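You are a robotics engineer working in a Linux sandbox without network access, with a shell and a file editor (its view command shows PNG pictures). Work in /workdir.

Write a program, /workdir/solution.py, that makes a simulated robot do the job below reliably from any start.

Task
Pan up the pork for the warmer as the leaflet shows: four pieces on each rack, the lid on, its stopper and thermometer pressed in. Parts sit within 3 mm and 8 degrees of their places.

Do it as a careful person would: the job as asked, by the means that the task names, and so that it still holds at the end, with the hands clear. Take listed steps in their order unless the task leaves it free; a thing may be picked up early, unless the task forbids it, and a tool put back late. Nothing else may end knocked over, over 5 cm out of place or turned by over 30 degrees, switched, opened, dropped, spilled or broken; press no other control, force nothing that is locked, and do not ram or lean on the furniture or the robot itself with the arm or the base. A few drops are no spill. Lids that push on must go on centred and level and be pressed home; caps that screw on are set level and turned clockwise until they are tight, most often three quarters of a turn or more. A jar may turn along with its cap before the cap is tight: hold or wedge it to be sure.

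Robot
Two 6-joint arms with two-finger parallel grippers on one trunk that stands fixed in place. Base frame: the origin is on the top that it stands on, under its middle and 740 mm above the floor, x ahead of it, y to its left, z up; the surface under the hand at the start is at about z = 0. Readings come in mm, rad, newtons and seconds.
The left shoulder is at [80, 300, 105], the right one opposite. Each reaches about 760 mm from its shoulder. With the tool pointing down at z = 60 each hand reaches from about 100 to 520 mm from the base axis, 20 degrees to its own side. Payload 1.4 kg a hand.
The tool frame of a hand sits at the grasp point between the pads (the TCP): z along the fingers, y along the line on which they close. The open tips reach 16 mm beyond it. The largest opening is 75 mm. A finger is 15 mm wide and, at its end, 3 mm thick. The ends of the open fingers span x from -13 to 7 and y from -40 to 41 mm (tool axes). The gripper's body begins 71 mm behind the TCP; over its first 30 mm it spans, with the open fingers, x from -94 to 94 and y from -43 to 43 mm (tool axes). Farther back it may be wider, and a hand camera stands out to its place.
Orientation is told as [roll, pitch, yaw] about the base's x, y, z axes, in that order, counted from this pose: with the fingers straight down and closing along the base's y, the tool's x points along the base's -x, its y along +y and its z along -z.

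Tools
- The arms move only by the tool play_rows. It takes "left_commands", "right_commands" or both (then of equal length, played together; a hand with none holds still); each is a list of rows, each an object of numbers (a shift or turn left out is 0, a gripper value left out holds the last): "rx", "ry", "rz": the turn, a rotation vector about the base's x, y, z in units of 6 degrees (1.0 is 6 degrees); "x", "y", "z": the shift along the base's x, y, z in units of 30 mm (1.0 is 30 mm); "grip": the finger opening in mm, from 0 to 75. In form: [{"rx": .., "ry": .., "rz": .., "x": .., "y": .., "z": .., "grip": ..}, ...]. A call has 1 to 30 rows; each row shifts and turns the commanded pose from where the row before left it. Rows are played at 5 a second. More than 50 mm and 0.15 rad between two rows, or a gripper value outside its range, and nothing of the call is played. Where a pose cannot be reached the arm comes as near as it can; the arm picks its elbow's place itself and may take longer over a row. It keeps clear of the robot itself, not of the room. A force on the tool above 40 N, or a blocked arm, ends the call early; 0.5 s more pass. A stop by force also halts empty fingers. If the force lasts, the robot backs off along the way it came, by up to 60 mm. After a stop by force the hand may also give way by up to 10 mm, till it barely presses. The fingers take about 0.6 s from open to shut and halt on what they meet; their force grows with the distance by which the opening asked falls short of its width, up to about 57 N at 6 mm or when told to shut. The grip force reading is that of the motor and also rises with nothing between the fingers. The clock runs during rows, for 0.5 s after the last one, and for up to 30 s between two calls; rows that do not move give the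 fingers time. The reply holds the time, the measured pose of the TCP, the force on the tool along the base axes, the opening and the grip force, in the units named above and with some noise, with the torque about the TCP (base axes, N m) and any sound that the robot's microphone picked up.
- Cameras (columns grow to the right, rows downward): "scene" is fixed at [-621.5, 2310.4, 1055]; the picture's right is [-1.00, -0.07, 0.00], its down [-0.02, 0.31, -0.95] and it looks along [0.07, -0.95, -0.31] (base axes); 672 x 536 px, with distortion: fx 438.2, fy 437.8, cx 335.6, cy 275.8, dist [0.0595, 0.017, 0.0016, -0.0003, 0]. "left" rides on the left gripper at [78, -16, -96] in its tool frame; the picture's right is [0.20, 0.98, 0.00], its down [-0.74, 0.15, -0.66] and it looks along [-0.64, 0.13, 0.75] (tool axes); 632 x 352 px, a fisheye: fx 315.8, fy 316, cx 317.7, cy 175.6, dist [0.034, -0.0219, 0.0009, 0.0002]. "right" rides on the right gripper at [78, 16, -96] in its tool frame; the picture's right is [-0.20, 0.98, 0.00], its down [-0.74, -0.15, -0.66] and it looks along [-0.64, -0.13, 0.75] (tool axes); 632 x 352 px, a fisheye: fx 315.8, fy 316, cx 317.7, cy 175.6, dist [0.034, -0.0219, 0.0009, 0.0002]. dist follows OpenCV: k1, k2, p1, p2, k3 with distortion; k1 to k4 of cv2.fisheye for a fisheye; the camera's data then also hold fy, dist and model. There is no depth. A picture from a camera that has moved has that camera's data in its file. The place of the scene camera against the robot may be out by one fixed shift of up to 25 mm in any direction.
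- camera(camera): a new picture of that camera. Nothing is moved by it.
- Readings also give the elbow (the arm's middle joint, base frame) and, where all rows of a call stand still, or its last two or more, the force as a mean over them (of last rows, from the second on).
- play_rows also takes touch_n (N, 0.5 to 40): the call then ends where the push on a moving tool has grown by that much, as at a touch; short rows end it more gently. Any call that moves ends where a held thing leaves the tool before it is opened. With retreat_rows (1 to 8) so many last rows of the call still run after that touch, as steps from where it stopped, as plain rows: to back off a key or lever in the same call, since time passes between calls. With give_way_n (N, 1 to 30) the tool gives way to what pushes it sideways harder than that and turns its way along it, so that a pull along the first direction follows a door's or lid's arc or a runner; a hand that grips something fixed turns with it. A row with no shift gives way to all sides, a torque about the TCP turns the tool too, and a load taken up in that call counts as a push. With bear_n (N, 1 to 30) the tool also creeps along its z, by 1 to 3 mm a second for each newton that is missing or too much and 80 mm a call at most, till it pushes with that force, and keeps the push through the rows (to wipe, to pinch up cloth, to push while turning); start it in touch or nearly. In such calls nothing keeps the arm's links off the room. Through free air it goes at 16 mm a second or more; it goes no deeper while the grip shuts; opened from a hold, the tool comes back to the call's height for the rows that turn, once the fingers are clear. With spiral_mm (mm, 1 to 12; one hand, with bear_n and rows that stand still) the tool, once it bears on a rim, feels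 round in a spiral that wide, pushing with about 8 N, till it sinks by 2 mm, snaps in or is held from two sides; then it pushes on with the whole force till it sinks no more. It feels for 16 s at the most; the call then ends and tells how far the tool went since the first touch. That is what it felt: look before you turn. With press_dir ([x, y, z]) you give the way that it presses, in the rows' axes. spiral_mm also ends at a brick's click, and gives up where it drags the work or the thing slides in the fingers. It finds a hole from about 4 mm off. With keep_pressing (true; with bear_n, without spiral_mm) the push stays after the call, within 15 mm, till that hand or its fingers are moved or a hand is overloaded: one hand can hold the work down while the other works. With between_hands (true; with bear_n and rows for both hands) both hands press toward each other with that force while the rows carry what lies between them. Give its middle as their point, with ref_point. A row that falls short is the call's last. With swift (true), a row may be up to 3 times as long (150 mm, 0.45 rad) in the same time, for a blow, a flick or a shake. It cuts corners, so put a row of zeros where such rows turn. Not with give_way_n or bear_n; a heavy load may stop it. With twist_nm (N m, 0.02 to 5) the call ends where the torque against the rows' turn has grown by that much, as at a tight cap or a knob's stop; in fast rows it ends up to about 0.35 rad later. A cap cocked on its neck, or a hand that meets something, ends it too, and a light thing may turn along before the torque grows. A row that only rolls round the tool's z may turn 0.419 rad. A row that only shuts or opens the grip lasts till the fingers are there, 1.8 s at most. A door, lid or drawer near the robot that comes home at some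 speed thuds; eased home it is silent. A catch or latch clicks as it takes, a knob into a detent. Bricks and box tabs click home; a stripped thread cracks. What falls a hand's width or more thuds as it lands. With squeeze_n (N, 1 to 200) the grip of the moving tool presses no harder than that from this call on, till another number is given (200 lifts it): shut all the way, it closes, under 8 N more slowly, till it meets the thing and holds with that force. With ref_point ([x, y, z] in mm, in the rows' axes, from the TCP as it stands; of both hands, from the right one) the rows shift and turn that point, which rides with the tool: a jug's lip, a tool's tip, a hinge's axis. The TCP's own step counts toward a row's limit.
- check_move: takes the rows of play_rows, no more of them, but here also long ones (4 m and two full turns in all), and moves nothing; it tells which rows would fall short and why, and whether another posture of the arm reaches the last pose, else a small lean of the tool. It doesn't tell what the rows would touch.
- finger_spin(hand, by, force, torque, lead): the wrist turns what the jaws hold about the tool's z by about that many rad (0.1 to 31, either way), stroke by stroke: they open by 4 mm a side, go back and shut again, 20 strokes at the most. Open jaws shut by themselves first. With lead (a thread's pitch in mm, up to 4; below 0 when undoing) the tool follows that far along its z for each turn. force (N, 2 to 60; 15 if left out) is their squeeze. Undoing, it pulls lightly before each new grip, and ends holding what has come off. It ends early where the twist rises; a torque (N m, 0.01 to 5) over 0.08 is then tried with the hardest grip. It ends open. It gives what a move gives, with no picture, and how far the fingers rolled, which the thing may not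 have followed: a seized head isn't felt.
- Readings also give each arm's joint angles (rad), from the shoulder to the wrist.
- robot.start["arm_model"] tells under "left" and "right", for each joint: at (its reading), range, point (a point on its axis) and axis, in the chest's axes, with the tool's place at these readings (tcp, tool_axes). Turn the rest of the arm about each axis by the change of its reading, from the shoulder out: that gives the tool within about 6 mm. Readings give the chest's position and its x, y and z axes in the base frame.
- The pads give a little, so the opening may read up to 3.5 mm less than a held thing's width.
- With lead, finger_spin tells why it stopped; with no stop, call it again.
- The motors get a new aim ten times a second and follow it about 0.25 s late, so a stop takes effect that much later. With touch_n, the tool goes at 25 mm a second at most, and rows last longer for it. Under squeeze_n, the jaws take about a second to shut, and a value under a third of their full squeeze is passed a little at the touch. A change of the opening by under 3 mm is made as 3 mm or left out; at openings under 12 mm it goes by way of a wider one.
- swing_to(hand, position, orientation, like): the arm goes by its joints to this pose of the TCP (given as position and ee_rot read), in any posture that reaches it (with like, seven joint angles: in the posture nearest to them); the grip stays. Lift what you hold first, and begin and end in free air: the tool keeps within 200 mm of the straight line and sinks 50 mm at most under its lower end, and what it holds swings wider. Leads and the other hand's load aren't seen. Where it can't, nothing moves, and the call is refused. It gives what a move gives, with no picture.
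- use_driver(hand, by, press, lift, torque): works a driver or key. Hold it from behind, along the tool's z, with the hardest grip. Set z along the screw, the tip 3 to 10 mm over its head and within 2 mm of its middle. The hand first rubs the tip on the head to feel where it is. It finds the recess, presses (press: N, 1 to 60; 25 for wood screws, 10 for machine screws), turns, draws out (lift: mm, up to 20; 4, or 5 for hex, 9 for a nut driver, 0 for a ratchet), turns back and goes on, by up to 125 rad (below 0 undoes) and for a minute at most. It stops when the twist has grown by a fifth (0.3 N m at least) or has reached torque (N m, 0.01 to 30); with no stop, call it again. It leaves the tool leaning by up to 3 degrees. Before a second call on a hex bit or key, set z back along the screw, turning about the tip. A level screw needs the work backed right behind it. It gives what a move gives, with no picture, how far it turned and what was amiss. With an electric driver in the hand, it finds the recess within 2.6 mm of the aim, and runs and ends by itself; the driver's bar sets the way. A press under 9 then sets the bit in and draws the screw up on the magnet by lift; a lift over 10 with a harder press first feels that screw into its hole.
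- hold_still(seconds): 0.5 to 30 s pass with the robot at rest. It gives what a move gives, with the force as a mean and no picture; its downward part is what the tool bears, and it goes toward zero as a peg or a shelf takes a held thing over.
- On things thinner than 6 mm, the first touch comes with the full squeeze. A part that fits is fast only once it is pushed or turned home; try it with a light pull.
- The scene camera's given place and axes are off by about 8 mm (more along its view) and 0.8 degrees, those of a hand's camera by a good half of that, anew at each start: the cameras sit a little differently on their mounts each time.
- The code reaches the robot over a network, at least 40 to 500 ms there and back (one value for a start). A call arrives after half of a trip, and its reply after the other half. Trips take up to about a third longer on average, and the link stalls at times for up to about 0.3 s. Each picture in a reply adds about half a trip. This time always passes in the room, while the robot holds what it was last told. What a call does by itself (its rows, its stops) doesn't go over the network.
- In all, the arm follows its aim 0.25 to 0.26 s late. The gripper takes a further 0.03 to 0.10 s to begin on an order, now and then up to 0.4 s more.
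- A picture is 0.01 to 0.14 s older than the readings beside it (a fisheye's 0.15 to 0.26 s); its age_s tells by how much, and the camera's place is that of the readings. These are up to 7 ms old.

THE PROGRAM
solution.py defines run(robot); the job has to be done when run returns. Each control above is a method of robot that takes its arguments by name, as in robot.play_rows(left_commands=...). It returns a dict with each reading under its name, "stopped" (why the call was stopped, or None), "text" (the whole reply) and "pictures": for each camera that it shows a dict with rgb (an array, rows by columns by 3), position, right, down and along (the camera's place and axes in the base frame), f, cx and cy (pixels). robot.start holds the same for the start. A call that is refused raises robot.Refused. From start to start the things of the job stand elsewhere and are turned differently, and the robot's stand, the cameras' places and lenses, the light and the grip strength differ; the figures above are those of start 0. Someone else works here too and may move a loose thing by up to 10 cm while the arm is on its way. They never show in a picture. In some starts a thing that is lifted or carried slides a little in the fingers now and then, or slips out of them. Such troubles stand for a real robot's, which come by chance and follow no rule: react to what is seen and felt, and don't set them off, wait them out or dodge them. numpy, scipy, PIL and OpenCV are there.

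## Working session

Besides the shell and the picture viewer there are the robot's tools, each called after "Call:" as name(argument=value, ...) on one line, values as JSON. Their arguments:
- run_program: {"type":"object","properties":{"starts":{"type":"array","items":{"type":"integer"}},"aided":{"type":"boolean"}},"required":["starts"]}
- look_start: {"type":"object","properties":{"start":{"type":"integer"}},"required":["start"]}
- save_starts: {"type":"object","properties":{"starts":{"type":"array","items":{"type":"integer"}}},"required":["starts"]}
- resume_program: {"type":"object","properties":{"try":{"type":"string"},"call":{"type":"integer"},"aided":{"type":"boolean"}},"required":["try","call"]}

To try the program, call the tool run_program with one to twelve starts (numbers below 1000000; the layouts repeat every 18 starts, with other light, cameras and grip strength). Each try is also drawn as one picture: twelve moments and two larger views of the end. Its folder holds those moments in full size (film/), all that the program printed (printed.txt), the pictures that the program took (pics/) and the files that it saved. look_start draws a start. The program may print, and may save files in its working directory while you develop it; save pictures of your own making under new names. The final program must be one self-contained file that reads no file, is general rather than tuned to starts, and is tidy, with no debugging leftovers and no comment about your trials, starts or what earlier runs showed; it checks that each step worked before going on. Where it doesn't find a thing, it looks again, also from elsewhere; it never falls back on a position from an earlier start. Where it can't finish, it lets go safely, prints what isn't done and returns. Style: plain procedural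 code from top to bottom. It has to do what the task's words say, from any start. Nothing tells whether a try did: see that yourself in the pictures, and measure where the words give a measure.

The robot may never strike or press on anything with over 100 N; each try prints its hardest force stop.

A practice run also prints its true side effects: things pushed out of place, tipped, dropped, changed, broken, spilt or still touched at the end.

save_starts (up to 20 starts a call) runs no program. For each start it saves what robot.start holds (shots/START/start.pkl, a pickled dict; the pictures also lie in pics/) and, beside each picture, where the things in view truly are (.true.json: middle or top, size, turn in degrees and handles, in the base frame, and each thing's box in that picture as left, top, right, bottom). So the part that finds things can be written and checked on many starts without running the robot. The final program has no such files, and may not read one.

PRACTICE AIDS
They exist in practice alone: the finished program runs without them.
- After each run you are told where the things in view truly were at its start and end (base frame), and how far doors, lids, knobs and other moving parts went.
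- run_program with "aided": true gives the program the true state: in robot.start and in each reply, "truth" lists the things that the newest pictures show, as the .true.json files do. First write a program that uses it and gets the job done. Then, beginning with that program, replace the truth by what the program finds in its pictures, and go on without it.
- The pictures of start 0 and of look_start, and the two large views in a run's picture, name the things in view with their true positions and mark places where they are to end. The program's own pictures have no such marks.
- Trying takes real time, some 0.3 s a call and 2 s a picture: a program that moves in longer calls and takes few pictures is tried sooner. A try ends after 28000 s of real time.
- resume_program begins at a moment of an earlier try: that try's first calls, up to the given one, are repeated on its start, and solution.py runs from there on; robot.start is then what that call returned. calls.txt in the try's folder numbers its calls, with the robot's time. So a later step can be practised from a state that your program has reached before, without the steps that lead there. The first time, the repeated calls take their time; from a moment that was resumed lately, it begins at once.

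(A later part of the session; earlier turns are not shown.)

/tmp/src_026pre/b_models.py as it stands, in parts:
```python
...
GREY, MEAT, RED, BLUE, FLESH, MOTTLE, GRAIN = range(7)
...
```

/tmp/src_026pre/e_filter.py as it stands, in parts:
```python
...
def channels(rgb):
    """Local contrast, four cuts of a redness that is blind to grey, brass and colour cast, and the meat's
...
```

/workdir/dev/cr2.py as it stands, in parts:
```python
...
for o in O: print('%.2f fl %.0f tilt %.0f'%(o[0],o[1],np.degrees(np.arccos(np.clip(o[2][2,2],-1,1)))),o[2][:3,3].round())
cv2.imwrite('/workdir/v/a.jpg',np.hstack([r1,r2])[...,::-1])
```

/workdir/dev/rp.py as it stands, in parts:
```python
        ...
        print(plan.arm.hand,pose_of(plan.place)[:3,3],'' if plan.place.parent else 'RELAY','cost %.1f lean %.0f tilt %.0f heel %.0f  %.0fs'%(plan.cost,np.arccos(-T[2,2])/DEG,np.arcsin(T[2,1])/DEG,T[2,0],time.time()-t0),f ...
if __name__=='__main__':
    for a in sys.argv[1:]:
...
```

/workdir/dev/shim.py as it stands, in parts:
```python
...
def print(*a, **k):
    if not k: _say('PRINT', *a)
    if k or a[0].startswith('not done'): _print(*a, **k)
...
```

Call:
run_program(starts=[100,101,102,103,104,105,106,107,108,109,110,111])

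```text
start 100: the program ran to its end; ended at 1355 s after 726 calls; force stops 0; side effects: none; picture: runs/026_start100/film.png
truly, at the start (base frame, mm): small roaster pan middle [243.0, 173.0, 30.0], turned 93.0 degrees; low pan rack middle [118.0, 561.0, 21.0], turned -135.0 degrees; tall pan rack middle [437.0, 485.0, 47.0], turned -90.0 degrees; pork piece middle [531.0, -279.0, 20.0], turned 155.0 degrees; pork piece middle [303.0, -409.0, 20.0], turned -45.0 degrees; pork piece middle [164.0, -228.0, 24.0], turned 56.0 degrees; pork piece middle [410.0, -86.0, 38.0], turned -3.0 degrees; pork piece middle [410.0, -162.0, 38.0], turned 4.0 degrees; pork piece middle [387.0, -274.0, 38.0], turned -91.0 degrees; pork piece middle [429.0, -393.0, 20.0], turned 43.0 degrees; domed pan lid middle [560.0, 108.0, 57.0], turned 15.0 degrees; vent stopper middle [630.0, -116.0, 15.0], turned -165.0 degrees; pan thermometer middle [616.0, -177.0, 19.0], turned 132.0 degrees; cooling grate middle [342.0, -200.0, 9.0], turned -90.0 degrees; leaflet middle [636.0, 493.0, 133.0], turned -93.0 degrees
truly, at the end (base frame, mm): small roaster pan middle [243.0, 173.0, 30.0], turned 93.0 degrees; domed pan lid middle [242.0, 171.0, 112.0], turned -87.0 degrees; vent stopper middle [238.0, 244.0, 140.0], turned -43.0 degrees; pan thermometer middle [245.0, 97.0, 131.0], turned -155.0 degrees
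low rack on the pan: off by 2.1 mm and 0 degrees
tall rack on the pan: off by 0.2 mm and 0 degrees
lid on the pan: off by 3.6 mm and 1 degrees
pork on the low rack: off by 0.3 mm and 0 degrees
pork on the low rack: off by 0.6 mm and 0 degrees
pork on the low rack: off by 0.7 mm and 0 degrees
pork on the low rack: off by 0.4 mm and 0 degrees
pork on the tall rack: off by 0.9 mm and 0 degrees
pork on the tall rack: off by 0.9 mm and 0 degrees
pork on the tall rack: off by 0.6 mm and 0 degrees
pork on the tall rack: off by 1.0 mm and 0 degrees
stopper on the lid: off by 0.4 mm and 1 degrees
thermometer on the lid: off by 0.6 mm and 0 degrees

start 101: the program ran to its end; ended at 1187 s after 693 calls; force stops 0; side effects: none; picture: runs/026_start101/film.png
truly, at the start (base frame, mm): small roaster pan middle [175.0, -4.0, 30.0], turned 96.0 degrees; low pan rack middle [227.0, 361.0, 21.0], turned -82.0 degrees; tall pan rack middle [446.0, 297.0, 47.0], turned -84.0 degrees; pork piece middle [285.0, -607.0, 20.0], turned -32.0 degrees; pork piece middle [194.0, -258.0, 32.0], turned 10.0 degrees; pork piece middle [600.0, -453.0, 20.0], turned -122.0 degrees; pork piece middle [274.0, -514.0, 38.0], turned -2.0 degrees; pork piece middle [410.0, -286.0, 38.0], turned -3.0 degrees; pork piece middle [257.0, -371.0, 38.0], turned 177.0 degrees; pork piece middle [453.0, -161.0, 20.0], turned -126.0 degrees; pork piece middle [456.0, -587.0, 29.0], turned -89.0 degrees; domed pan lid middle [637.0, -63.0, 57.0], turned 77.0 degrees; vent stopper middle [359.0, -217.0, 15.0], turned -55.0 degrees; pan thermometer middle [605.0, -285.0, 19.0], turned 43.0 degrees; cooling grate middle [342.0, -400.0, 9.0], turned -90.0 degrees; leaflet middle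 [655.0, 344.0, 133.0], turned -90.0 degrees
truly, at the end (base frame, mm): small roaster pan middle [175.0, -4.0, 30.0], turned 96.0 degrees; domed pan lid middle [174.0, -2.0, 112.0], turned 95.0 degrees; vent stopper middle [181.0, -75.0, 140.0], turned -88.0 degrees; pan thermometer middle [167.0, 71.0, 131.0], turned 168.0 degrees; cooling grate middle [342.0, -400.0, 9.0], turned -90.0 degrees
low rack on the pan: off by 1.1 mm and 0 degrees
tall rack on the pan: off by 0.6 mm and 0 degrees
lid on the pan: off by 3.0 mm and 1 degrees
pork on the low rack: off by 2.0 mm and 0 degrees
pork on the low rack: off by 2.0 mm and 0 degrees
pork on the low rack: off by 1.2 mm and 0 degrees
pork on the low rack: off by 2.1 mm and 0 degrees
pork on the tall rack: off by 0.6 mm and 0 degrees
pork on the tall rack: off by 0.3 mm and 0 degrees
pork on the tall rack: off by 1.0 mm and 0 degrees
pork on the tall rack: off by 0.5 mm and 0 degrees
stopper on the lid: off by 0.7 mm and 1 degrees
thermometer on the lid: off by 1.4 mm and 1 degrees

start 102: the program ran to its end; ended at 1466 s after 897 calls; force stops 0; side effects: none; picture: runs/026_start102/film.png
truly, at the start (base frame, mm): small roaster pan middle [270.0, 257.0, 30.0], turned 80.0 degrees; low pan rack middle [140.0, 576.0, 21.0], turned 26.0 degrees; tall pan rack middle [437.0, 585.0, 47.0], turned -90.0 degrees; pork piece middle [196.0, 32.0, 33.0], turned 2.0 degrees; pork piece middle [154.0, -178.0, 22.0], turned -103.0 degrees; pork piece middle [521.0, -269.0, 22.0], turned 66.0 degrees; pork piece middle [410.0, 14.0, 38.0], turned -3.0 degrees; pork piece middle [410.0, -62.0, 38.0], turned 4.0 degrees; pork piece middle [360.0, -166.0, 38.0], turned 175.0 degrees;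 pork piece middle [345.0, -310.0, 20.0], turned 82.0 degrees; domed pan lid middle [567.0, 236.0, 57.0], turned -98.0 degrees; vent stopper middle [576.0, 15.0, 15.0], turned -24.0 degrees; pan thermometer middle [614.0, -78.0, 19.0], turned 57.0 degrees; cooling grate middle [342.0, -100.0, 9.0], turned -90.0 degrees; leaflet middle [645.0, 640.0, 133.0], turned -95.0 degrees
truly, at the end (base frame, mm): small roaster pan middle [270.0, 257.0, 30.0], turned 80.0 degrees; domed pan lid middle [268.0, 257.0, 112.0], turned -100.0 degrees; vent stopper middle [280.0, 330.0, 140.0], turned 6.0 degrees; pan thermometer middle [256.0, 185.0, 131.0], turned 107.0 degrees
low rack on the pan: off by 1.8 mm and 0 degrees
tall rack on the pan: off by 1.2 mm and 0 degrees
lid on the pan: off by 2.3 mm and 1 degrees
pork on the low rack: off by 1.3 mm and 0 degrees
pork on the low rack: off by 0.6 mm and 0 degrees
pork on the low rack: off by 0.4 mm and 0 degrees
pork on the low rack: off by 0.3 mm and 0 degrees
pork on the tall rack: off by 0.7 mm and 0 degrees
pork on the tall rack: off by 0.3 mm and 0 degrees
pork on the tall rack: off by 1.0 mm and 0 degrees
pork on the tall rack: off by 0.8 mm and 0 degrees
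stopper on the lid: off by 0.9 mm and 1 degrees
thermometer on the lid: off by 0.9 mm and 0 degrees

start 103: the program ran to its end; ended at 1116 s after 719 calls; force stops 0; side effects: none; picture: runs/026_start103/film.png
truly, at the start (base frame, mm): small roaster pan middle [272.0, 167.0, 30.0], turned -89.0 degrees; low pan rack middle [94.0, 482.0, 21.0], turned 161.0 degrees; tall pan rack middle [386.0, 520.0, 47.0], turned -87.0 degrees; pork piece middle [208.0, -63.0, 38.0], turned 6.0 degrees; pork piece middle [130.0, 104.0, 20.0], turned 102.0 degrees; pork piece middle [236.0, -184.0, 38.0], turned 21.0 degrees; pork piece middle [370.0, -162.0, 38.0], turned 0.0 degrees; pork piece middle [375.0, -72.0, 38.0], turned -178.0 degrees; pork piece middle [487.0, -251.0, 20.0], turned 167.0 degrees; pork piece middle [383.0, -397.0, 20.0], turned 176.0 degrees; pork piece middle [326.0, -296.0, 38.0], turned -108.0 degrees; domed pan lid middle [497.0, 126.0, 57.0], turned -90.0 degrees; vent stopper middle [395.0, -304.0, 33.0], turned -90.0 degrees; pan thermometer middle [654.0, -22.0, 19.0], turned 39.0 degrees; cooling grate middle [292.0, -200.0, 9.0], turned -90.0 degrees; leaflet middle [596.0, 536.0, 133.0], turned -90.0 degrees
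truly, at the end (base frame, mm): small roaster pan middle [272.0, 167.0, 30.0], turned -89.0 degrees; domed pan lid middle [272.0, 164.0, 112.0], turned -89.0 degrees; vent stopper middle [271.0, 238.0, 140.0], turned 71.0 degrees; pan thermometer middle [274.0, 91.0, 131.0], turned 141.0 degrees
low rack on the pan: off by 1.8 mm and 0 degrees
tall rack on the pan: off by 0.3 mm and 0 degrees
lid on the pan: off by 3.9 mm and 1 degrees
pork on the low rack: off by 1.2 mm and 0 degrees
pork on the low rack: off by 0.9 mm and 0 degrees
pork on the low rack: off by 1.1 mm and 0 degrees
pork on the low rack: off by 0.6 mm and 0 degrees
pork on the tall rack: off by 1.9 mm and 0 degrees
pork on the tall rack: off by 1.2 mm and 0 degrees
pork on the tall rack: off by 1.3 mm and 0 degrees
pork on the tall rack: off by 1.0 mm and 0 degrees
stopper on the lid: off by 0.3 mm and 1 degrees
thermometer on the lid: off by 0.5 mm and 1 degrees

start 104: the program ran to its end; ended at 1151 s after 721 calls; force stops 0; side effects: none; picture: runs/026_start104/film.png
truly, at the start (base frame, mm): small roaster pan middle [267.0, 200.0, 30.0], turned -90.0 degrees; low pan rack middle [124.0, 498.0, 21.0], turned 14.0 degrees; tall pan rack middle [382.0, 530.0, 47.0], turned -86.0 degrees; pork piece middle [117.0, -33.0, 31.0], turned 145.0 degrees; pork piece middle [503.0, -244.0, 20.0], turned -119.0 degrees; pork piece middle [278.0, -361.0, 20.0], turned -66.0 degrees; pork piece middle [168.0, -166.0, 38.0], turned 153.0 degrees; pork piece middle [295.0, -17.0, 38.0], turned 156.0 degrees; pork piece middle [339.0, -104.0, 38.0], turned 5.0 degrees; pork piece middle [308.0, -179.0, 38.0], turned -161.0 degrees; pork piece middle [383.0, -303.0, 35.0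], turned -109.0 degrees; domed pan lid middle [473.0, 188.0, 57.0], turned -91.0 degrees; vent stopper middle [580.0, -30.0, 15.0], turned -108.0 degrees; pan thermometer middle [487.0, -18.0, 26.0], turned -178.0 degrees; cooling grate middle [272.0, -143.0, 9.0], turned -89.0 degrees; leaflet middle [589.0, 580.0, 133.0], turned -92.0 degrees
truly, at the end (base frame, mm): small roaster pan middle [267.0, 200.0, 30.0], turned -90.0 degrees; domed pan lid middle [269.0, 199.0, 112.0], turned -90.0 degrees; vent stopper middle [269.0, 272.0, 140.0], turned -67.0 degrees; pan thermometer middle [270.0, 125.0, 131.0], turned -168.0 degrees
setback: the left arm was stopped: stopped in row 14 (left hand): the held thing left the tool; the commanded pose is now the measured one
setback: the left arm was stopped: stopped in row 14 (left hand): the held thing left the tool; the commanded pose is now the measured one
low rack on the pan: off by 1.4 mm and 1 degrees
tall rack on the pan: off by 1.1 mm and 0 degrees
lid on the pan: off by 1.2 mm and 1 degrees
pork on the low rack: off by 1.0 mm and 0 degrees
pork on the low rack: off by 1.7 mm and 0 degrees
pork on the low rack: off by 0.6 mm and 0 degrees
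pork on the low rack: off by 0.9 mm and 0 degrees
pork on the tall rack: off by 1.0 mm and 0 degrees
pork on the tall rack: off by 1.6 mm and 0 degrees
pork on the tall rack: off by 1.1 mm and 0 degrees
pork on the tall rack: off by 0.6 mm and 0 degrees
stopper on the lid: off by 0.8 mm and 1 degrees
thermometer on the lid: off by 0.3 mm and 1 degrees

start 105: the program ran to its end; ended at 1253 s after 650 calls; force stops 0; side effects: none; picture: runs/026_start105/film.png
truly, at the start (base frame, mm): small roaster pan middle [319.0, 239.0, 30.0], turned -90.0 degrees; low pan rack middle [115.0, 566.0, 21.0], turned 30.0 degrees; tall pan rack middle [432.0, 610.0, 47.0], turned -87.0 degrees; pork piece middle [176.0, -33.0, 38.0], turned -5.0 degrees; pork piece middle [580.0, -172.0, 20.0], turned 54.0 degrees; pork piece middle [229.0, -262.0, 32.0], turned 76.0 degrees; pork piece middle [138.0, 39.0, 31.0], turned -9.0 degrees; pork piece middle [361.0, 20.0, 38.0], turned -4.0 degrees; pork piece middle [359.0, -56.0, 38.0], turned 3.0 degrees; pork piece middle [357.0, -132.0, 38.0], turned -1.0 degrees; pork piece middle [381.0, -310.0, 20.0], turned 121.0 degrees; domed pan lid middle [563.0, 234.0, 57.0], turned -93.0 degrees; vent stopper middle [322.0, -193.0, 33.0], turned 84.0 degrees; pan thermometer middle [537.0, -70.0, 23.0], turned -90.0 degrees; cooling grate middle [290.0, -92.0, 9.0], turned -91.0 degrees; leaflet middle [664.0, 640.0, 133.0], turned -90.0 degrees
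truly, at the end (base frame, mm): small roaster pan middle [318.0, 239.0, 30.0], turned -90.0 degrees; domed pan lid middle [318.0, 238.0, 112.0], turned -90.0 degrees; vent stopper middle [317.0, 312.0, 140.0], turned 155.0 degrees; pan thermometer middle [318.0, 165.0, 131.0], turned -129.0 degrees
low rack on the pan: off by 2.3 mm and 0 degrees
tall rack on the pan: off by 1.6 mm and 0 degrees
lid on the pan: off by 2.8 mm and 1 degrees
pork on the low rack: off by 0.6 mm and 0 degrees
pork on the low rack: off by 0.7 mm and 0 degrees
pork on the low rack: off by 1.3 mm and 0 degrees
pork on the low rack: off by 0.5 mm and 0 degrees
pork on the tall rack: off by 0.8 mm and 0 degrees
pork on the tall rack: off by 0.9 mm and 0 degrees
pork on the tall rack: off by 0.4 mm and 0 degrees
pork on the tall rack: off by 0.8 mm and 0 degrees
stopper on the lid: off by 0.3 mm and 1 degrees
thermometer on the lid: off by 0.5 mm and 1 degrees

start 106: the program ran to its end; ended at 1596 s after 789 calls; force stops 0; side effects: none; picture: runs/026_start106/film.png
truly, at the start (base frame, mm): small roaster pan middle [287.0, 252.0, 30.0], turned -89.0 degrees; low pan rack middle [186.0, 634.0, 21.0], turned 88.0 degrees; tall pan rack middle [430.0, 612.0, 47.0], turned -86.0 degrees; pork piece middle [120.0, -76.0, 20.0], turned -68.0 degrees; pork piece middle [216.0, -90.0, 38.0], turned -121.0 degrees; pork piece middle [487.0, -204.0, 20.0], turned 135.0 degrees; pork piece middle [219.0, -190.0, 38.0], turned 12.0 degrees; pork piece middle [352.0, 15.0, 38.0], turned 2.0 degrees; pork piece middle [359.0, -61.0, 38.0], turned 9.0 degrees; pork piece middle [395.0, -235.0, 38.0], turned -96.0 degrees; pork piece middle [260.0, -304.0, 22.0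], turned 14.0 degrees; domed pan lid middle [594.0, 246.0, 57.0], turned 155.0 degrees; vent stopper middle [634.0, -79.0, 15.0], turned 127.0 degrees; pan thermometer middle [618.0, 14.0, 19.0], turned 59.0 degrees; cooling grate middle [295.0, -105.0, 9.0], turned -85.0 degrees; leaflet middle [640.0, 629.0, 133.0], turned -88.0 degrees
truly, at the end (base frame, mm): small roaster pan middle [287.0, 252.0, 30.0], turned -89.0 degrees; domed pan lid middle [287.0, 250.0, 112.0], turned 91.0 degrees; vent stopper middle [288.0, 177.0, 140.0], turned -162.0 degrees; pan thermometer middle [286.0, 324.0, 132.0], turned 80.0 degrees
setback: the fingers closed to 0 mm on the pork
low rack on the pan: off by 1.1 mm and 0 degrees
tall rack on the pan: off by 0.4 mm and 0 degrees
lid on the pan: off by 2.0 mm and 1 degrees
pork on the low rack: off by 0.5 mm and 0 degrees
pork on the low rack: off by 1.2 mm and 0 degrees
pork on the low rack: off by 0.8 mm and 0 degrees
pork on the low rack: off by 0.9 mm and 0 degrees
pork on the tall rack: off by 0.5 mm and 0 degrees
pork on the tall rack: off by 1.5 mm and 0 degrees
pork on the tall rack: off by 1.1 mm and 0 degrees
pork on the tall rack: off by 0.8 mm and 0 degrees
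stopper on the lid: off by 0.5 mm and 0 degrees
thermometer on the lid: off by 1.0 mm and 3 degrees

start 107: the program ran to its end; ended at 1436 s after 775 calls; force stops 0; side effects: none; picture: runs/026_start107/film.png
truly, at the start (base frame, mm): small roaster pan middle [217.0, 78.0, 30.0], turned -97.0 degrees; low pan rack middle [164.0, 488.0, 21.0], turned 158.0 degrees; tall pan rack middle [437.0, 385.0, 47.0], turned -90.0 degrees; pork piece middle [321.0, -173.0, 38.0], turned -160.0 degrees; pork piece middle [180.0, -301.0, 20.0], turned 89.0 degrees; pork piece middle [287.0, -291.0, 38.0], turned 150.0 degrees; pork piece middle [243.0, -475.0, 31.0], turned 112.0 degrees; pork piece middle [553.0, -340.0, 20.0], turned 3.0 degrees; pork piece middle [410.0, -262.0, 38.0], turned 4.0 degrees; pork piece middle [410.0, -338.0, 38.0], turned 0.0 degrees; pork piece middle [407.0, -510.0, 20.0], turned 142.0 degrees; domed pan lid middle [569.0, 34.0, 57.0], turned -93.0 degrees; pan thermometer middle [673.0, -174.0, 19.0], turned -171.0 degrees; leaflet middle [637.0, 427.0, 133.0], turned -88.0 degrees; cooling grate middle [342.0, -300.0, 9.0], turned -90.0 degrees
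truly, at the end (base frame, mm): small roaster pan middle [217.0, 78.0, 30.0], turned -97.0 degrees; domed pan lid middle [215.0, 78.0, 112.0], turned -97.0 degrees; vent stopper middle [224.0, 151.0, 140.0], turned -24.0 degrees; pan thermometer middle [206.0, 5.0, 131.0], turned -57.0 degrees; cooling grate middle [342.0, -300.0, 9.0], turned -90.0 degrees
low rack on the pan: off by 1.4 mm and 1 degrees
tall rack on the pan: off by 0.4 mm and 0 degrees
lid on the pan: off by 2.4 mm and 0 degrees
pork on the low rack: off by 0.4 mm and 0 degrees
pork on the low rack: off by 1.4 mm and 0 degrees
pork on the low rack: off by 1.1 mm and 0 degrees
pork on the low rack: off by 1.1 mm and 0 degrees
pork on the tall rack: off by 0.7 mm and 0 degrees
pork on the tall rack: off by 0.8 mm and 0 degrees
pork on the tall rack: off by 0.7 mm and 0 degrees
pork on the tall rack: off by 1.0 mm and 0 degrees
stopper on the lid: off by 0.4 mm and 0 degrees
thermometer on the lid: off by 0.8 mm and 0 degrees

start 108: the program ran to its end; ended at 1661 s after 938 calls; force stops 0; side effects: none; picture: runs/026_start108/film.png
truly, at the start (base frame, mm): small roaster pan middle [322.0, 311.0, 30.0], turned 178.0 degrees; low pan rack middle [93.0, 589.0, 21.0], turned 66.0 degrees; tall pan rack middle [427.0, 593.0, 47.0], turned -95.0 degrees; pork piece middle [273.0, 111.0, 20.0], turned 32.0 degrees; pork piece middle [232.0, -60.0, 38.0], turned 20.0 degrees; pork piece middle [328.0, -310.0, 20.0], turned 170.0 degrees; pork piece middle [406.0, -16.0, 38.0], turned 124.0 degrees; pork piece middle [630.0, -56.0, 20.0], turned 136.0 degrees; pork piece middle [469.0, -287.0, 29.0], turned -88.0 degrees; pork piece middle [219.0, -235.0, 38.0],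 turned -117.0 degrees; pork piece middle [535.0, -161.0, 20.0], turned -12.0 degrees; domed pan lid middle [635.0, 196.0, 57.0], turned 81.0 degrees; vent stopper middle [394.0, -203.0, 33.0], turned 7.0 degrees; pan thermometer middle [537.0, -70.0, 23.0], turned -90.0 degrees; cooling grate middle [342.0, -100.0, 9.0], turned -90.0 degrees; leaflet middle [648.0, 627.0, 133.0], turned -87.0 degrees
truly, at the end (base frame, mm): small roaster pan middle [322.0, 311.0, 30.0], turned 178.0 degrees; domed pan lid middle [322.0, 310.0, 112.0], turned -3.0 degrees; vent stopper middle [249.0, 313.0, 140.0], turned 84.0 degrees; pan thermometer middle [396.0, 307.0, 131.0], turned -73.0 degrees
setback: the right arm was stopped: stopped in row 5 (right hand): the arm was blocked; the commanded pose is now the measured one
setback: the pork is not seen before the hand
setback: the left arm was stopped: stopped in row 6 (left hand): the held thing left the tool; the commanded pose is now the measured one
setback: the left arm was stopped: stopped in row 5 (left hand): the held thing left the tool; the commanded pose is now the measured one
setback: the left arm was stopped: stopped in row 5 (left hand): the held thing left the tool; the commanded pose is now the measured one
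setback: the lid is not seen before the hand
setback: the lid is not seen before the hand
low rack on the pan: off by 1.1 mm and 1 degrees
tall rack on the pan: off by 0.9 mm and 1 degrees
lid on the pan: off by 0.6 mm and 1 degrees
pork on the low rack: off by 1.0 mm and 0 degrees
pork on the low rack: off by 0.9 mm and 0 degrees
pork on the low rack: off by 1.1 mm and 0 degrees
pork on the low rack: off by 1.3 mm and 0 degrees
pork on the tall rack: off by 1.6 mm and 0 degrees
pork on the tall rack: off by 1.6 mm and 0 degrees
pork on the tall rack: off by 1.6 mm and 0 degrees
pork on the tall rack: off by 1.6 mm and 0 degrees
stopper on the lid: off by 1.0 mm and 1 degrees
thermometer on the lid: off by 1.6 mm and 2 degrees

start 109: the program ran to its end; ended at 1440 s after 870 calls; force stops 0; side effects: none; picture: runs/026_start109/film.png
truly, at the start (base frame, mm): small roaster pan middle [317.0, 250.0, 30.0], turned -90.0 degrees; low pan rack middle [176.0, 571.0, 21.0], turned 155.0 degrees; tall pan rack middle [437.0, 587.0, 47.0], turned -88.0 degrees; pork piece middle [180.0, 18.0, 20.0], turned -90.0 degrees; pork piece middle [274.0, -62.0, 38.0], turned -4.0 degrees; pork piece middle [401.0, -198.0, 38.0], turned -146.0 degrees; pork piece middle [231.0, -313.0, 22.0], turned -23.0 degrees; pork piece middle [385.0, 43.0, 38.0], turned -17.0 degrees; pork piece middle [634.0, 5.0, 20.0], turned -145.0 degrees; pork piece middle [397.0, -99.0, 38.0], turned 9.0 degrees; pork piece middle [359.0, -311.0, 20.0], turned -96.0 degrees; domed pan lid middle [596.0, 309.0, 57.0], turned -179.0 degrees; vent stopper middle [507.0, -172.0, 15.0], turned -7.0 degrees; pan thermometer middle [572.0, 112.0, 19.0], turned 47.0 degrees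; cooling grate middle [342.0, -100.0, 9.0], turned -90.0 degrees; leaflet middle [631.0, 645.0, 133.0], turned -91.0 degrees
truly, at the end (base frame, mm): small roaster pan middle [317.0, 250.0, 30.0], turned -90.0 degrees; domed pan lid middle [317.0, 248.0, 112.0], turned 90.0 degrees; vent stopper middle [317.0, 175.0, 140.0], turned 82.0 degrees; pan thermometer middle [317.0, 322.0, 132.0], turned 77.0 degrees
setback: the fingers did not get round the pork
setback: the left arm was stopped: stopped in row 6 (left hand): the held thing left the tool; the commanded pose is now the measured one
low rack on the pan: off by 1.3 mm and 0 degrees
tall rack on the pan: off by 2.1 mm and 0 degrees
lid on the pan: off by 1.9 mm and 1 degrees
pork on the low rack: off by 0.7 mm and 0 degrees
pork on the low rack: off by 0.5 mm and 0 degrees
pork on the low rack: off by 0.8 mm and 0 degrees
pork on the low rack: off by 1.1 mm and 0 degrees
pork on the tall rack: off by 0.7 mm and 0 degrees
pork on the tall rack: off by 1.2 mm and 0 degrees
pork on the tall rack: off by 0.2 mm and 0 degrees
pork on the tall rack: off by 0.9 mm and 0 degrees
stopper on the lid: off by 0.5 mm and 1 degrees
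thermometer on the lid: off by 0.7 mm and 1 degrees

start 110: the program ran to its end; ended at 1068 s after 628 calls; force stops 0; side effects: none; picture: runs/026_start110/film.png
truly, at the start (base frame, mm): small roaster pan middle [231.0, 231.0, 30.0], turned -89.0 degrees; low pan rack middle [161.0, 592.0, 21.0], turned 101.0 degrees; tall pan rack middle [356.0, 559.0, 47.0], turned -86.0 degrees; pork piece middle [226.0, 16.0, 38.0], turned 3.0 degrees; pork piece middle [121.0, -15.0, 20.0], turned -97.0 degrees; pork piece middle [364.0, -295.0, 20.0], turned -31.0 degrees; pork piece middle [193.0, -193.0, 38.0], turned -33.0 degrees; pork piece middle [362.0, 15.0, 38.0], turned -3.0 degrees; pork piece middle [573.0, -45.0, 20.0], turned 138.0 degrees; pork piece middle [361.0, -137.0, 38.0], turned 0.0 degrees; pork piece middle [361.0, -213.0, 38.0], turned 3.0 degrees; domed pan lid middle [542.0, 223.0, 57.0], turned -17.0 degrees; vent stopper middle [516.0, 34.0, 15.0], turned 171.0 degrees; pan thermometer middle [569.0, -146.0, 19.0], turned 153.0 degrees; cooling grate middle [293.0, -98.0, 9.0], turned -90.0 degrees; leaflet middle [587.0, 615.0, 133.0], turned -87.0 degrees
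truly, at the end (base frame, mm): small roaster pan middle [231.0, 231.0, 30.0], turned -89.0 degrees; domed pan lid middle [233.0, 230.0, 112.0], turned -89.0 degrees; vent stopper middle [231.0, 304.0, 140.0], turned 162.0 degrees; pan thermometer middle [234.0, 157.0, 131.0], turned 137.0 degrees
low rack on the pan: off by 0.8 mm and 0 degrees
tall rack on the pan: off by 1.1 mm and 0 degrees
lid on the pan: off by 1.9 mm and 1 degrees
pork on the low rack: off by 1.1 mm and 0 degrees
pork on the low rack: off by 1.1 mm and 0 degrees
pork on the low rack: off by 0.9 mm and 0 degrees
pork on the low rack: off by 0.6 mm and 0 degrees
pork on the tall rack: off by 1.2 mm and 0 degrees
pork on the tall rack: off by 1.4 mm and 0 degrees
pork on the tall rack: off by 0.2 mm and 0 degrees
pork on the tall rack: off by 0.6 mm and 0 degrees
stopper on the lid: off by 0.6 mm and 1 degrees
thermometer on the lid: off by 0.9 mm and 1 degrees

start 111: the program ran to its end; ended at 1320 s after 740 calls; force stops 0; side effects: none; picture: runs/026_start111/film.png
truly, at the start (base frame, mm): small roaster pan middle [335.0, 254.0, 30.0], turned -91.0 degrees; low pan rack middle [180.0, 555.0, 21.0], turned -176.0 degrees; tall pan rack middle [432.0, 616.0, 47.0], turned -91.0 degrees; pork piece middle [304.0, -1.0, 38.0], turned -45.0 degrees; pork piece middle [255.0, -124.0, 38.0], turned 53.0 degrees; pork piece middle [268.0, -290.0, 20.0], turned 174.0 degrees; pork piece middle [274.0, -214.0, 38.0], turned -2.0 degrees; pork piece middle [409.0, -304.0, 20.0], turned -9.0 degrees; pork piece middle [410.0, -138.0, 38.0], turned 0.0 degrees; pork piece middle [534.0, -223.0, 20.0], turned 132.0 degrees; domed pan lid middle [549.0, 248.0,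 57.0], turned -86.0 degrees; vent stopper middle [411.0, 36.0, 33.0], turned -29.0 degrees; pan thermometer middle [719.0, -25.0, 19.0], turned -122.0 degrees; cooling grate middle [342.0, -100.0, 9.0], turned -90.0 degrees; leaflet middle [663.0, 645.0, 133.0], turned -91.0 degrees
truly, at the end (base frame, mm): small roaster pan middle [335.0, 254.0, 30.0], turned -91.0 degrees; domed pan lid middle [335.0, 252.0, 112.0], turned -91.0 degrees; pan thermometer middle [335.0, 178.0, 131.0], turned 82.0 degrees
setback: the fingers did not get round the low rack
setback: the fingers did not get round the thermometer
low rack on the pan: off by 0.3 mm and 0 degrees
tall rack on the pan: off by 0.4 mm and 0 degrees
lid on the pan: off by 3.0 mm and 1 degrees
pork on the low rack: off by 0.6 mm and 0 degrees
pork on the low rack: off by 1.3 mm and 0 degrees
pork on the low rack: off by 1.2 mm and 0 degrees
pork on the low rack: off by 0.7 mm and 0 degrees
pork on the tall rack: off by 1.2 mm and 0 degrees
pork on the tall rack: off by 0.8 mm and 0 degrees
pork on the tall rack: off by 1.8 mm and 0 degrees
pork on the tall rack: off by 1.0 mm and 0 degrees
stopper on the lid: off by 1.2 mm and 1 degrees
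thermometer on the lid: off by 0.9 mm and 1 degrees
```

```bash
cd /workdir; cp solution.py /tmp/solution_026.py; cp -r src /tmp/src_026; cat dev/lid3.py; OMP_NUM_THREADS=1 python3 dev/lid3.py 021 024 025 2>&1 | cut -c1-250 | head -60; grep -n "^LID\b" -B12 -A14 src/b_models.py; ls runs/026_start103 runs/026_start103/film
```

```text
from lib import *
import sys,glob
np.set_printoptions(precision=1,suppress=True,linewidth=220)
for p in sorted(sum([glob.glob(f'/workdir/runs/{a}_*') for a in sys.argv[1:]],[])):
    pan=None;out=[]
    for n,name,a,d in entries(p):
        T={u['name']:u for u in d.get('truth',[])} if name=='camera' else {}
        if 'small roaster pan' in T and 'domed pan lid' in T and T['domed pan lid']['foot_top_z'][0] in (54,55,56,57,58,59,60):
            u,v=T['domed pan lid'],T['small roaster pan'];r=(turn(2,-v['yaw']*DEG)[:3,:3]@(np.array(u['centre'])-v['centre']))[:2]
            s='%d:(%.1f,%.1f,z%d,y%d)'%(n,*r,u['foot_top_z'][0],(u['yaw']-v['yaw']+90)%180-90)
            if not out or out[-1].split(':')[1]!=s.split(':')[1]: out.append(s)
    print(p[-11:],' '.join(out))
021_start54 983:(-0.9,-2.0,z55,y0) 1021:(-1.0,-1.0,z55,y0) 1057:(0.0,-1.0,z55,y0)
021_start55 784:(-2.0,0.0,z55,y0) 822:(-2.0,-1.0,z55,y0) 1074:(1.0,-0.0,z55,y0)
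021_start56 622:(1.0,1.0,z55,y0) 683:(1.0,-0.0,z55,y0)
021_start57 827:(-0.0,1.0,z55,y0) 858:(0.0,0.0,z55,y0) 903:(-1.0,2.0,z55,y1) 969:(-1.0,2.0,z55,y0)
021_start58 549:(2.0,1.1,z55,y0) 582:(2.0,0.1,z55,y0)
021_start59 708:(2.0,-0.0,z55,y0) 745:(2.0,-1.0,z55,y0) 783:(3.0,1.0,z55,y0)
021_start60 828:(0.2,1.0,z55,y1) 935:(1.4,1.7,z55,y1)
021_start61 907:(-0.0,-2.0,z55,y0)
021_start62 761:(-1.0,0.0,z55,y1) 826:(-1.0,-1.0,z55,y1)
021_start63 884:(-1.0,1.0,z55,y0) 983:(7.1,-3.8,z59,y0) 1011:(0.1,-2.0,z55,y1)
021_start64 955:(-2.0,0.1,z55,y0) 997:(-1.9,1.1,z55,y0)
021_start65 717:(2.9,-1.4,z55,y0) 725:(3.0,-0.4,z55,y-1) 754:(2.0,-0.2,z55,y-1) 797:(3.0,-0.4,z55,y-1)
024_start66 807:(0.2,-1.0,z55,y1) 842:(-0.2,1.0,z55,y1)
024_start67 466:(1.0,-1.0,z55,y0) 547:(2.0,-0.0,z55,y0)
024_start68 538:(2.0,2.0,z55,y0)
024_start69 624:(1.0,-1.0,z55,y0) 704:(1.0,-0.0,z55,y0)
024_start70 756:(1.0,-0.0,z55,y0) 794:(2.0,1.0,z55,y0)
024_start71 638:(-0.9,-1.1,z55,y0) 679:(-2.0,-0.2,z55,y0)
024_start72 635:(-1.1,2.0,z55,y1) 731:(-0.1,3.0,z55,y0)
024_start73 
024_start78 815:(0.0,0.0,z55,y1) 931:(2.4,1.5,z55,y0)
024_start79 959:(-3.0,1.0,z55,y0) 995:(-2.0,1.0,z55,y0) 1042:(-1.0,2.0,z55,y0) 1059:(-1.0,1.0,z55,y0)
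024_start81 1070:(-1.0,-0.0,z55,y1) 1107:(0.0,0.0,z55,y1)
024_start82 733:(-0.9,1.1,z55,y0) 767:(-0.9,2.0,z55,y0)
025_start74 740:(1.0,-1.0,z55,y0) 795:(1.0,-2.0,z55,y0)
025_start75 650:(0.0,0.0,z55,y0)
025_start76 635:(0.9,2.0,z55,y0) 702:(1.0,1.0,z55,y0)
025_start77 566:(-1.0,0.0,z55,y0) 644:(1.0,2.0,z55,y0)
025_start80 589:(-3.0,1.0,z55,y1) 660:(-3.0,0.0,z55,y1) 699:(-2.0,2.0,z55,y0)
025_start83 555:(3.1,0.7,z55,y0) 594:(2.2,1.8,z55,y0)
025_start88 646:(1.0,-0.0,z55,y0)
025_start89 728:(0.0,0.0,z55,y0) 804:(1.9,1.2,z55,y1)
025_start90 755:(0.9,2.0,z55,y0) 791:(1.9,2.1,z55,y0)
025_start91 671:(-1.0,-1.0,z55,y0) 708:(-0.0,-1.0,z55,y0)
025_start97 677:(-2.0,1.0,z55,y0) 716:(-2.0,2.0,z55,y0)
025_start99 569:(-1.0,-0.0,z55,y0) 604:(0.0,0.0,z55,y0)
107-
108-PAN_FLOOR, LOW_DECK, TALL_DECK, GRATE_TOP = 4.0, 7.9, 60.4, 18.0
109-GROMMET_X, GROMMET_Z, HANDLE_Z = 73.5, 78.5, 105.0
110-PORK_BOX, PORK_AXIS = np.array([104.0, 45.5]), 21.0
111-PORK_PROFILE = np.array([(30, 1, 0), (41, 12, 0.3), (46, 17, 2.5), (50.3, 19.5, 10), (50.4, 20.5, 20), (44, 17.5, 32),
112-                         (33, 10.5, 38.6), (23, 0.5, 40)])
113-PAN = model("pan",
114-            [slab(158, 92, 39, 55, 60, wall=9), slab(151, 86, 34, 0, 55, wall=5), slab(145, 80, 30, 0, PAN_FLOOR)],
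115-            [strip(loop(149.3, 83, 31, 59.8), 7, bright=1), strip(loop(157.6, 91.9, 39.7, 59.3), 7),
116-             strip(loop(146.6, 81.4, 29.6, 2.2), 7, bright=1, face=(1, -0.25))], needed=0.4)
117-LOW_RACK = rack_model("low rack", LOW_DECK, 62.5)
118-TALL_RACK = rack_model("tall rack", TALL_DECK, 76)
119:LID = model("lid",
120-            [slab(157, 91, 39, 0, 8), slab(148, 82, 30, 8, 40), slab(145, 79, 27, 40, 68), slab(137, 71, 20, 68, 76),
121-             slab(40, 6, 6, 99, 112), slab(6, 6, 6, 76, 99, -34), slab(6, 6, 6, 76, 99, 34)],
122-            [strip([(-24, 0, HANDLE_Z), (24, 0, HANDLE_Z)], 3, 6)]
123-            + [strip(ring(8, 80.2, x), 3, bright=-1, face=(1, 0.1)) for x in (-34, 34)]
124-            + [strip(ring(radius, z, side * GROMMET_X), spacing, bright=bright) for side, radius, z, spacing, bright in
125-               ((-1, 11.3, GROMMET_Z, 3, -1), (-1, 6, 77.2, 2.4, 1),
126-                (1, 9.1, GROMMET_Z, 3, -1), (1, 2.6, 77.2, 1.6, 1))],
127-            [loop(157, 91.2, 39.5, 5.5),
128-             np.vstack([loop(144.6 + more, 78.7 + more, 27 + more, z)
129-                        for more, z in ((3.9, 7), (0, 59), (-2.8, 65.7), (-14, 74.7))])],
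130-            sketch=[strip(loop(157, 91.2, 39.5, 5.5), 16), strip(loop(142, 76, 24, 66), 24),
131-                    strip([(-30, 0, HANDLE_Z), (30, 0, HANDLE_Z)], 2, 6)]
132-            + [strip(ring(10, GROMMET_Z, x), 3, bright=-1) for x in (-GROMMET_X, GROMMET_X)],
133-            twins=[turn(2, np.pi)], spacing=7.0, needed=0.4, mass=0.45)
runs/026_start103:
calls.txt
film
film.png
pics
printed.txt
solution.py

runs/026_start103/film:
00_0s.png
01_44s.png
02_70s.png
03_143s.png
04_207s.png
05_290s.png
06_362s.png
07_500s.png
08_689s.png
09_897s.png
10_998s.png
11_1116s.png
```

```bash
cd /workdir; head -30 runs/026_start108/calls.txt | cut -c1-200; for s in 104 106 108 109 111; do echo == $s; grep -v "camera" runs/026_start$s/calls.txt | grep -i "stop\|block\|left the\|snap\|thud" | cut -c1-220; done; ls runs/026_start111/pics | tail -6
```

```text
1 3.2 s play_rows
2 8.9 s play_rows
3 9.1 s camera
4 11.3 s play_rows
5 11.4 s camera
6 14.6 s play_rows
7 14.8 s camera
8 16.8 s play_rows
9 16.9 s camera
10 19.7 s play_rows
11 19.9 s camera
12 21.6 s play_rows
13 21.8 s camera
14 26.0 s play_rows
15 26.1 s camera
16 31.3 s play_rows
17 31.5 s camera
18 34.1 s play_rows
19 34.2 s camera
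20 37.2 s play_rows
21 37.4 s camera
22 41.9 s play_rows
23 46.0 s play_rows
24 46.2 s camera
25 48.5 s play_rows
26 48.6 s camera
27 51.8 s play_rows
28 51.9 s camera
29 53.9 s play_rows
30 54.1 s camera
== 104
== 106
== 108
== 109
== 111
792_left.json
792_left.png
794_left.json
794_left.png
796_left.json
796_left.png
```

```bash
cd /workdir; cat > dev/last.py <<'E'
import sys,glob,cv2,numpy as np
# last.py run n : the last n hand pictures ; last.py run lo hi [step]: pictures by index
def show(files,cols=3,out='/workdir/v/a.jpg',s=.8):
    ims=[]
    for f in files:
        im=cv2.resize(cv2.imread(f),None,fx=s,fy=s,interpolation=cv2.INTER_AREA);cv2.putText(im,f.split('start')[-1].replace('/pics/',' ')[:-4],(4,im.shape[0]-6),0,.55,(0,255,255),2);ims.append(im)
    while len(ims)%cols: ims.append(ims[0]*0)
    cv2.imwrite(out,np.vstack([np.hstack(ims[i:i+cols]) for i in range(0,len(ims),cols)]),[1,88])
def files(run): return sorted([f for f in glob.glob(f'/workdir/runs/{run}/pics/*.png') if 'scene' not in f],key=lambda f:int(f.split('/')[-1].split('_')[0]))
if __name__=='__main__':
    if sys.argv[1]=='end': show([files(d.split('/')[-1])[-1] for d in sorted(glob.glob(f'/workdir/runs/{sys.argv[2]}_*'))])
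    else:
        F=files(sys.argv[1]);print(len(F))
        show(F[-int(sys.argv[2]):] if len(sys.argv)==3 else F[int(sys.argv[2]):int(sys.argv[3]):int(sys.argv[4]) if len(sys.argv)>4 else 1],*( (4,'/workdir/v/a.jpg',.62) if len(sys.argv)>3 else ()))
E
python3 dev/last.py end 026
```

```text
(no output)
```

View /workdir/v/a.jpg

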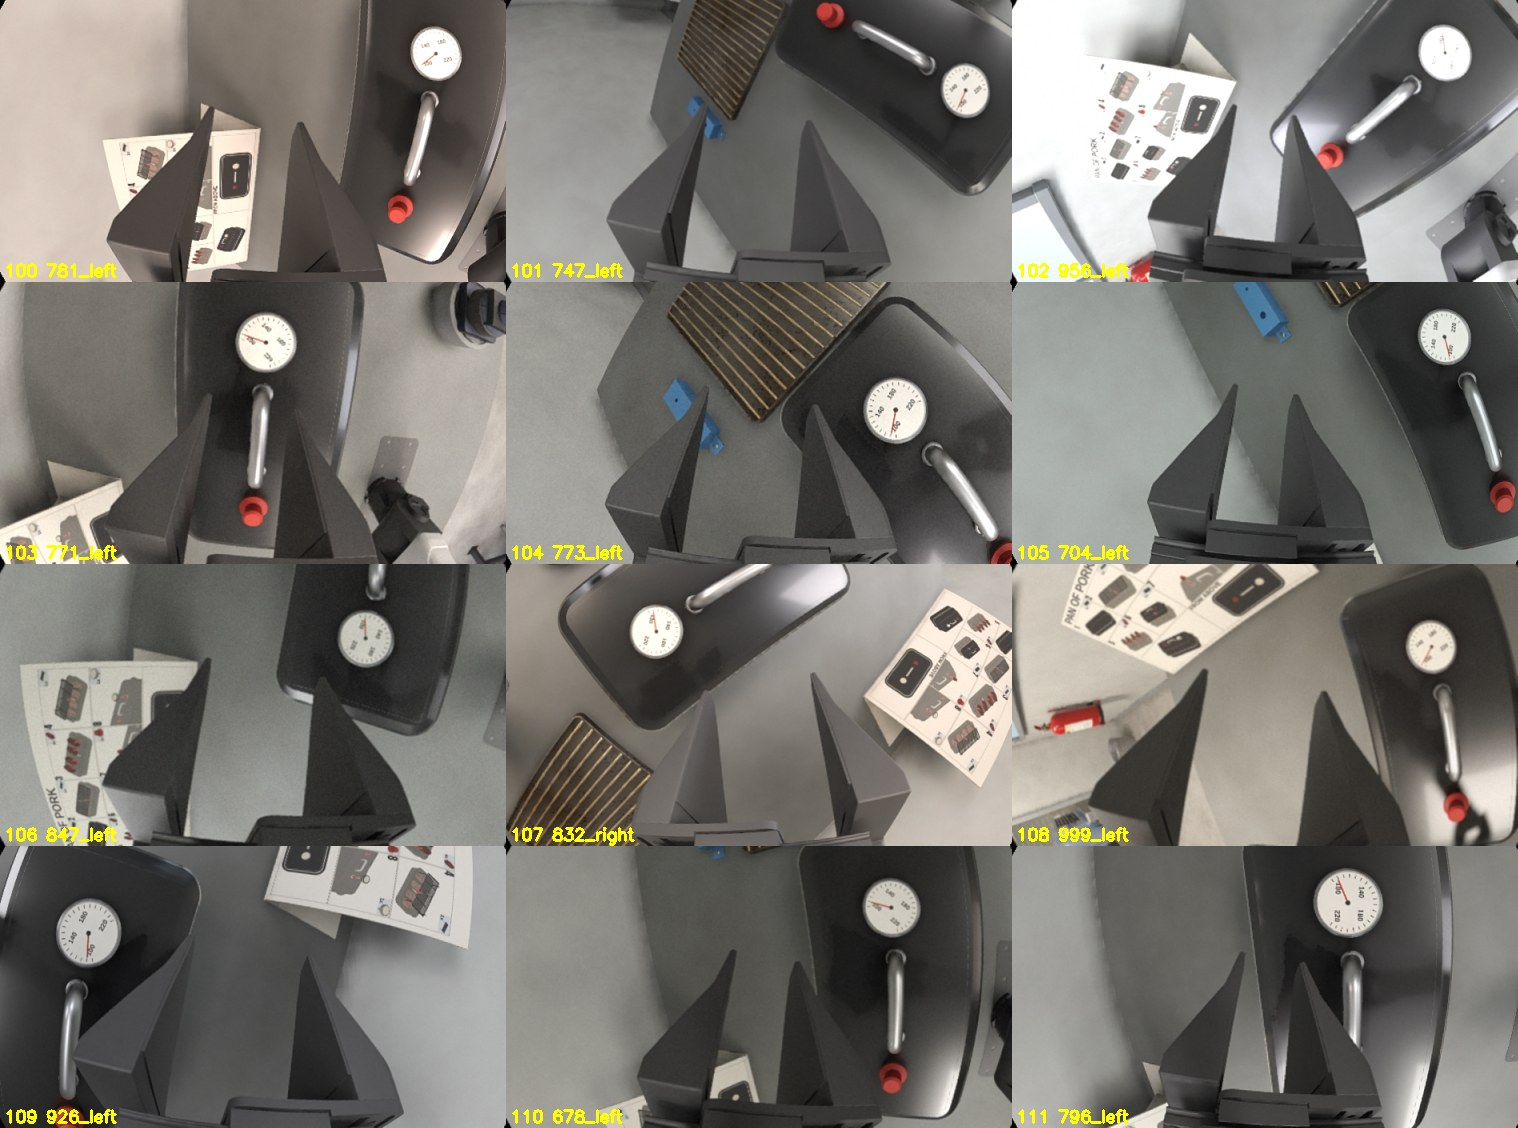

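```bash
cd /workdir; python3 dev/last.py 026_start111 6
```

```text
204
```

View /workdir/v/a.jpg

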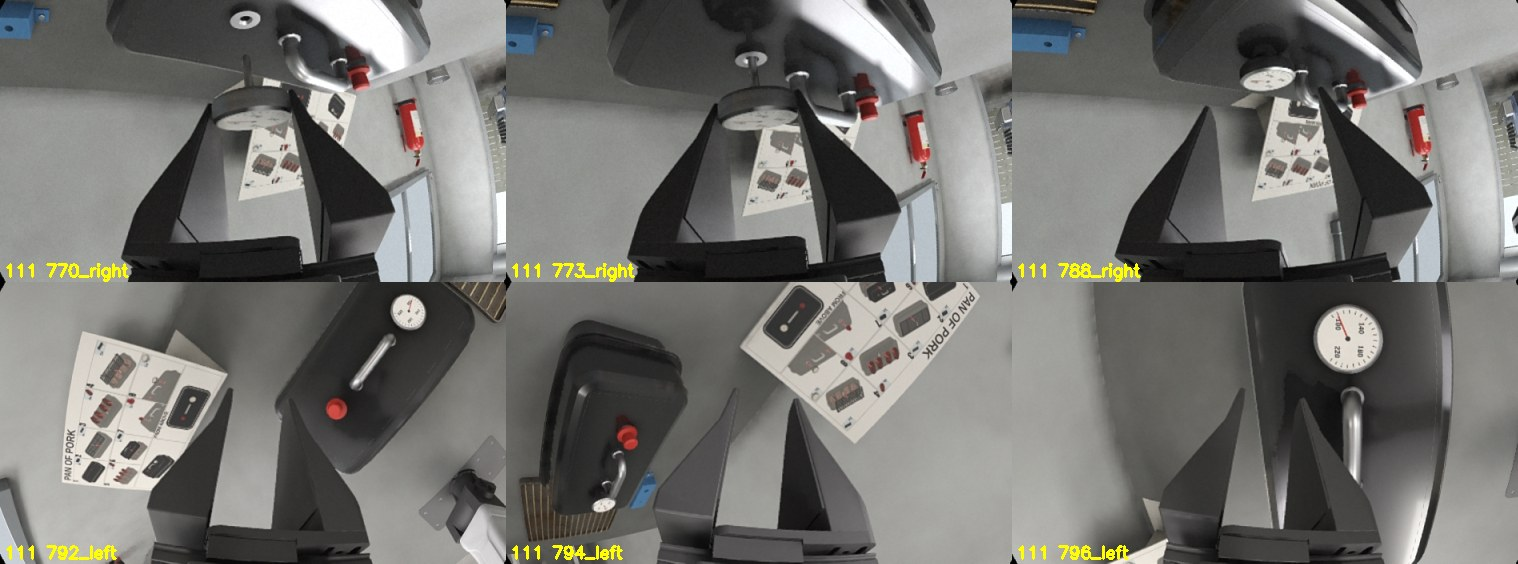

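```bash
cd /workdir; cat > dev/full.py <<'E'
from lib import *
import last,sys,glob
out=[]
for d in sorted(glob.glob(f'/workdir/runs/{sys.argv[1]}_*')):
    F=last.files(d.split('/')[-1]);best=None;got=[]
    for f in F[::-1]:
        rgb=cv2.imread(f)[...,::-1].copy();m=(channels(rgb)[MEAT]>.5).astype(np.uint8);m=cv2.morphologyEx(m,cv2.MORPH_OPEN,np.ones((7,7)))
        n,_,st,_=cv2.connectedComponentsWithStats(m);a=st[1:,4]
        if a.sum()>14000: got.append((a.sum(),f))
        if len(got)==3: break
    out.append(max(got)[1])
last.show(out)
E
OMP_NUM_THREADS=1 python3 dev/full.py 026
```

```text
(no output)
```

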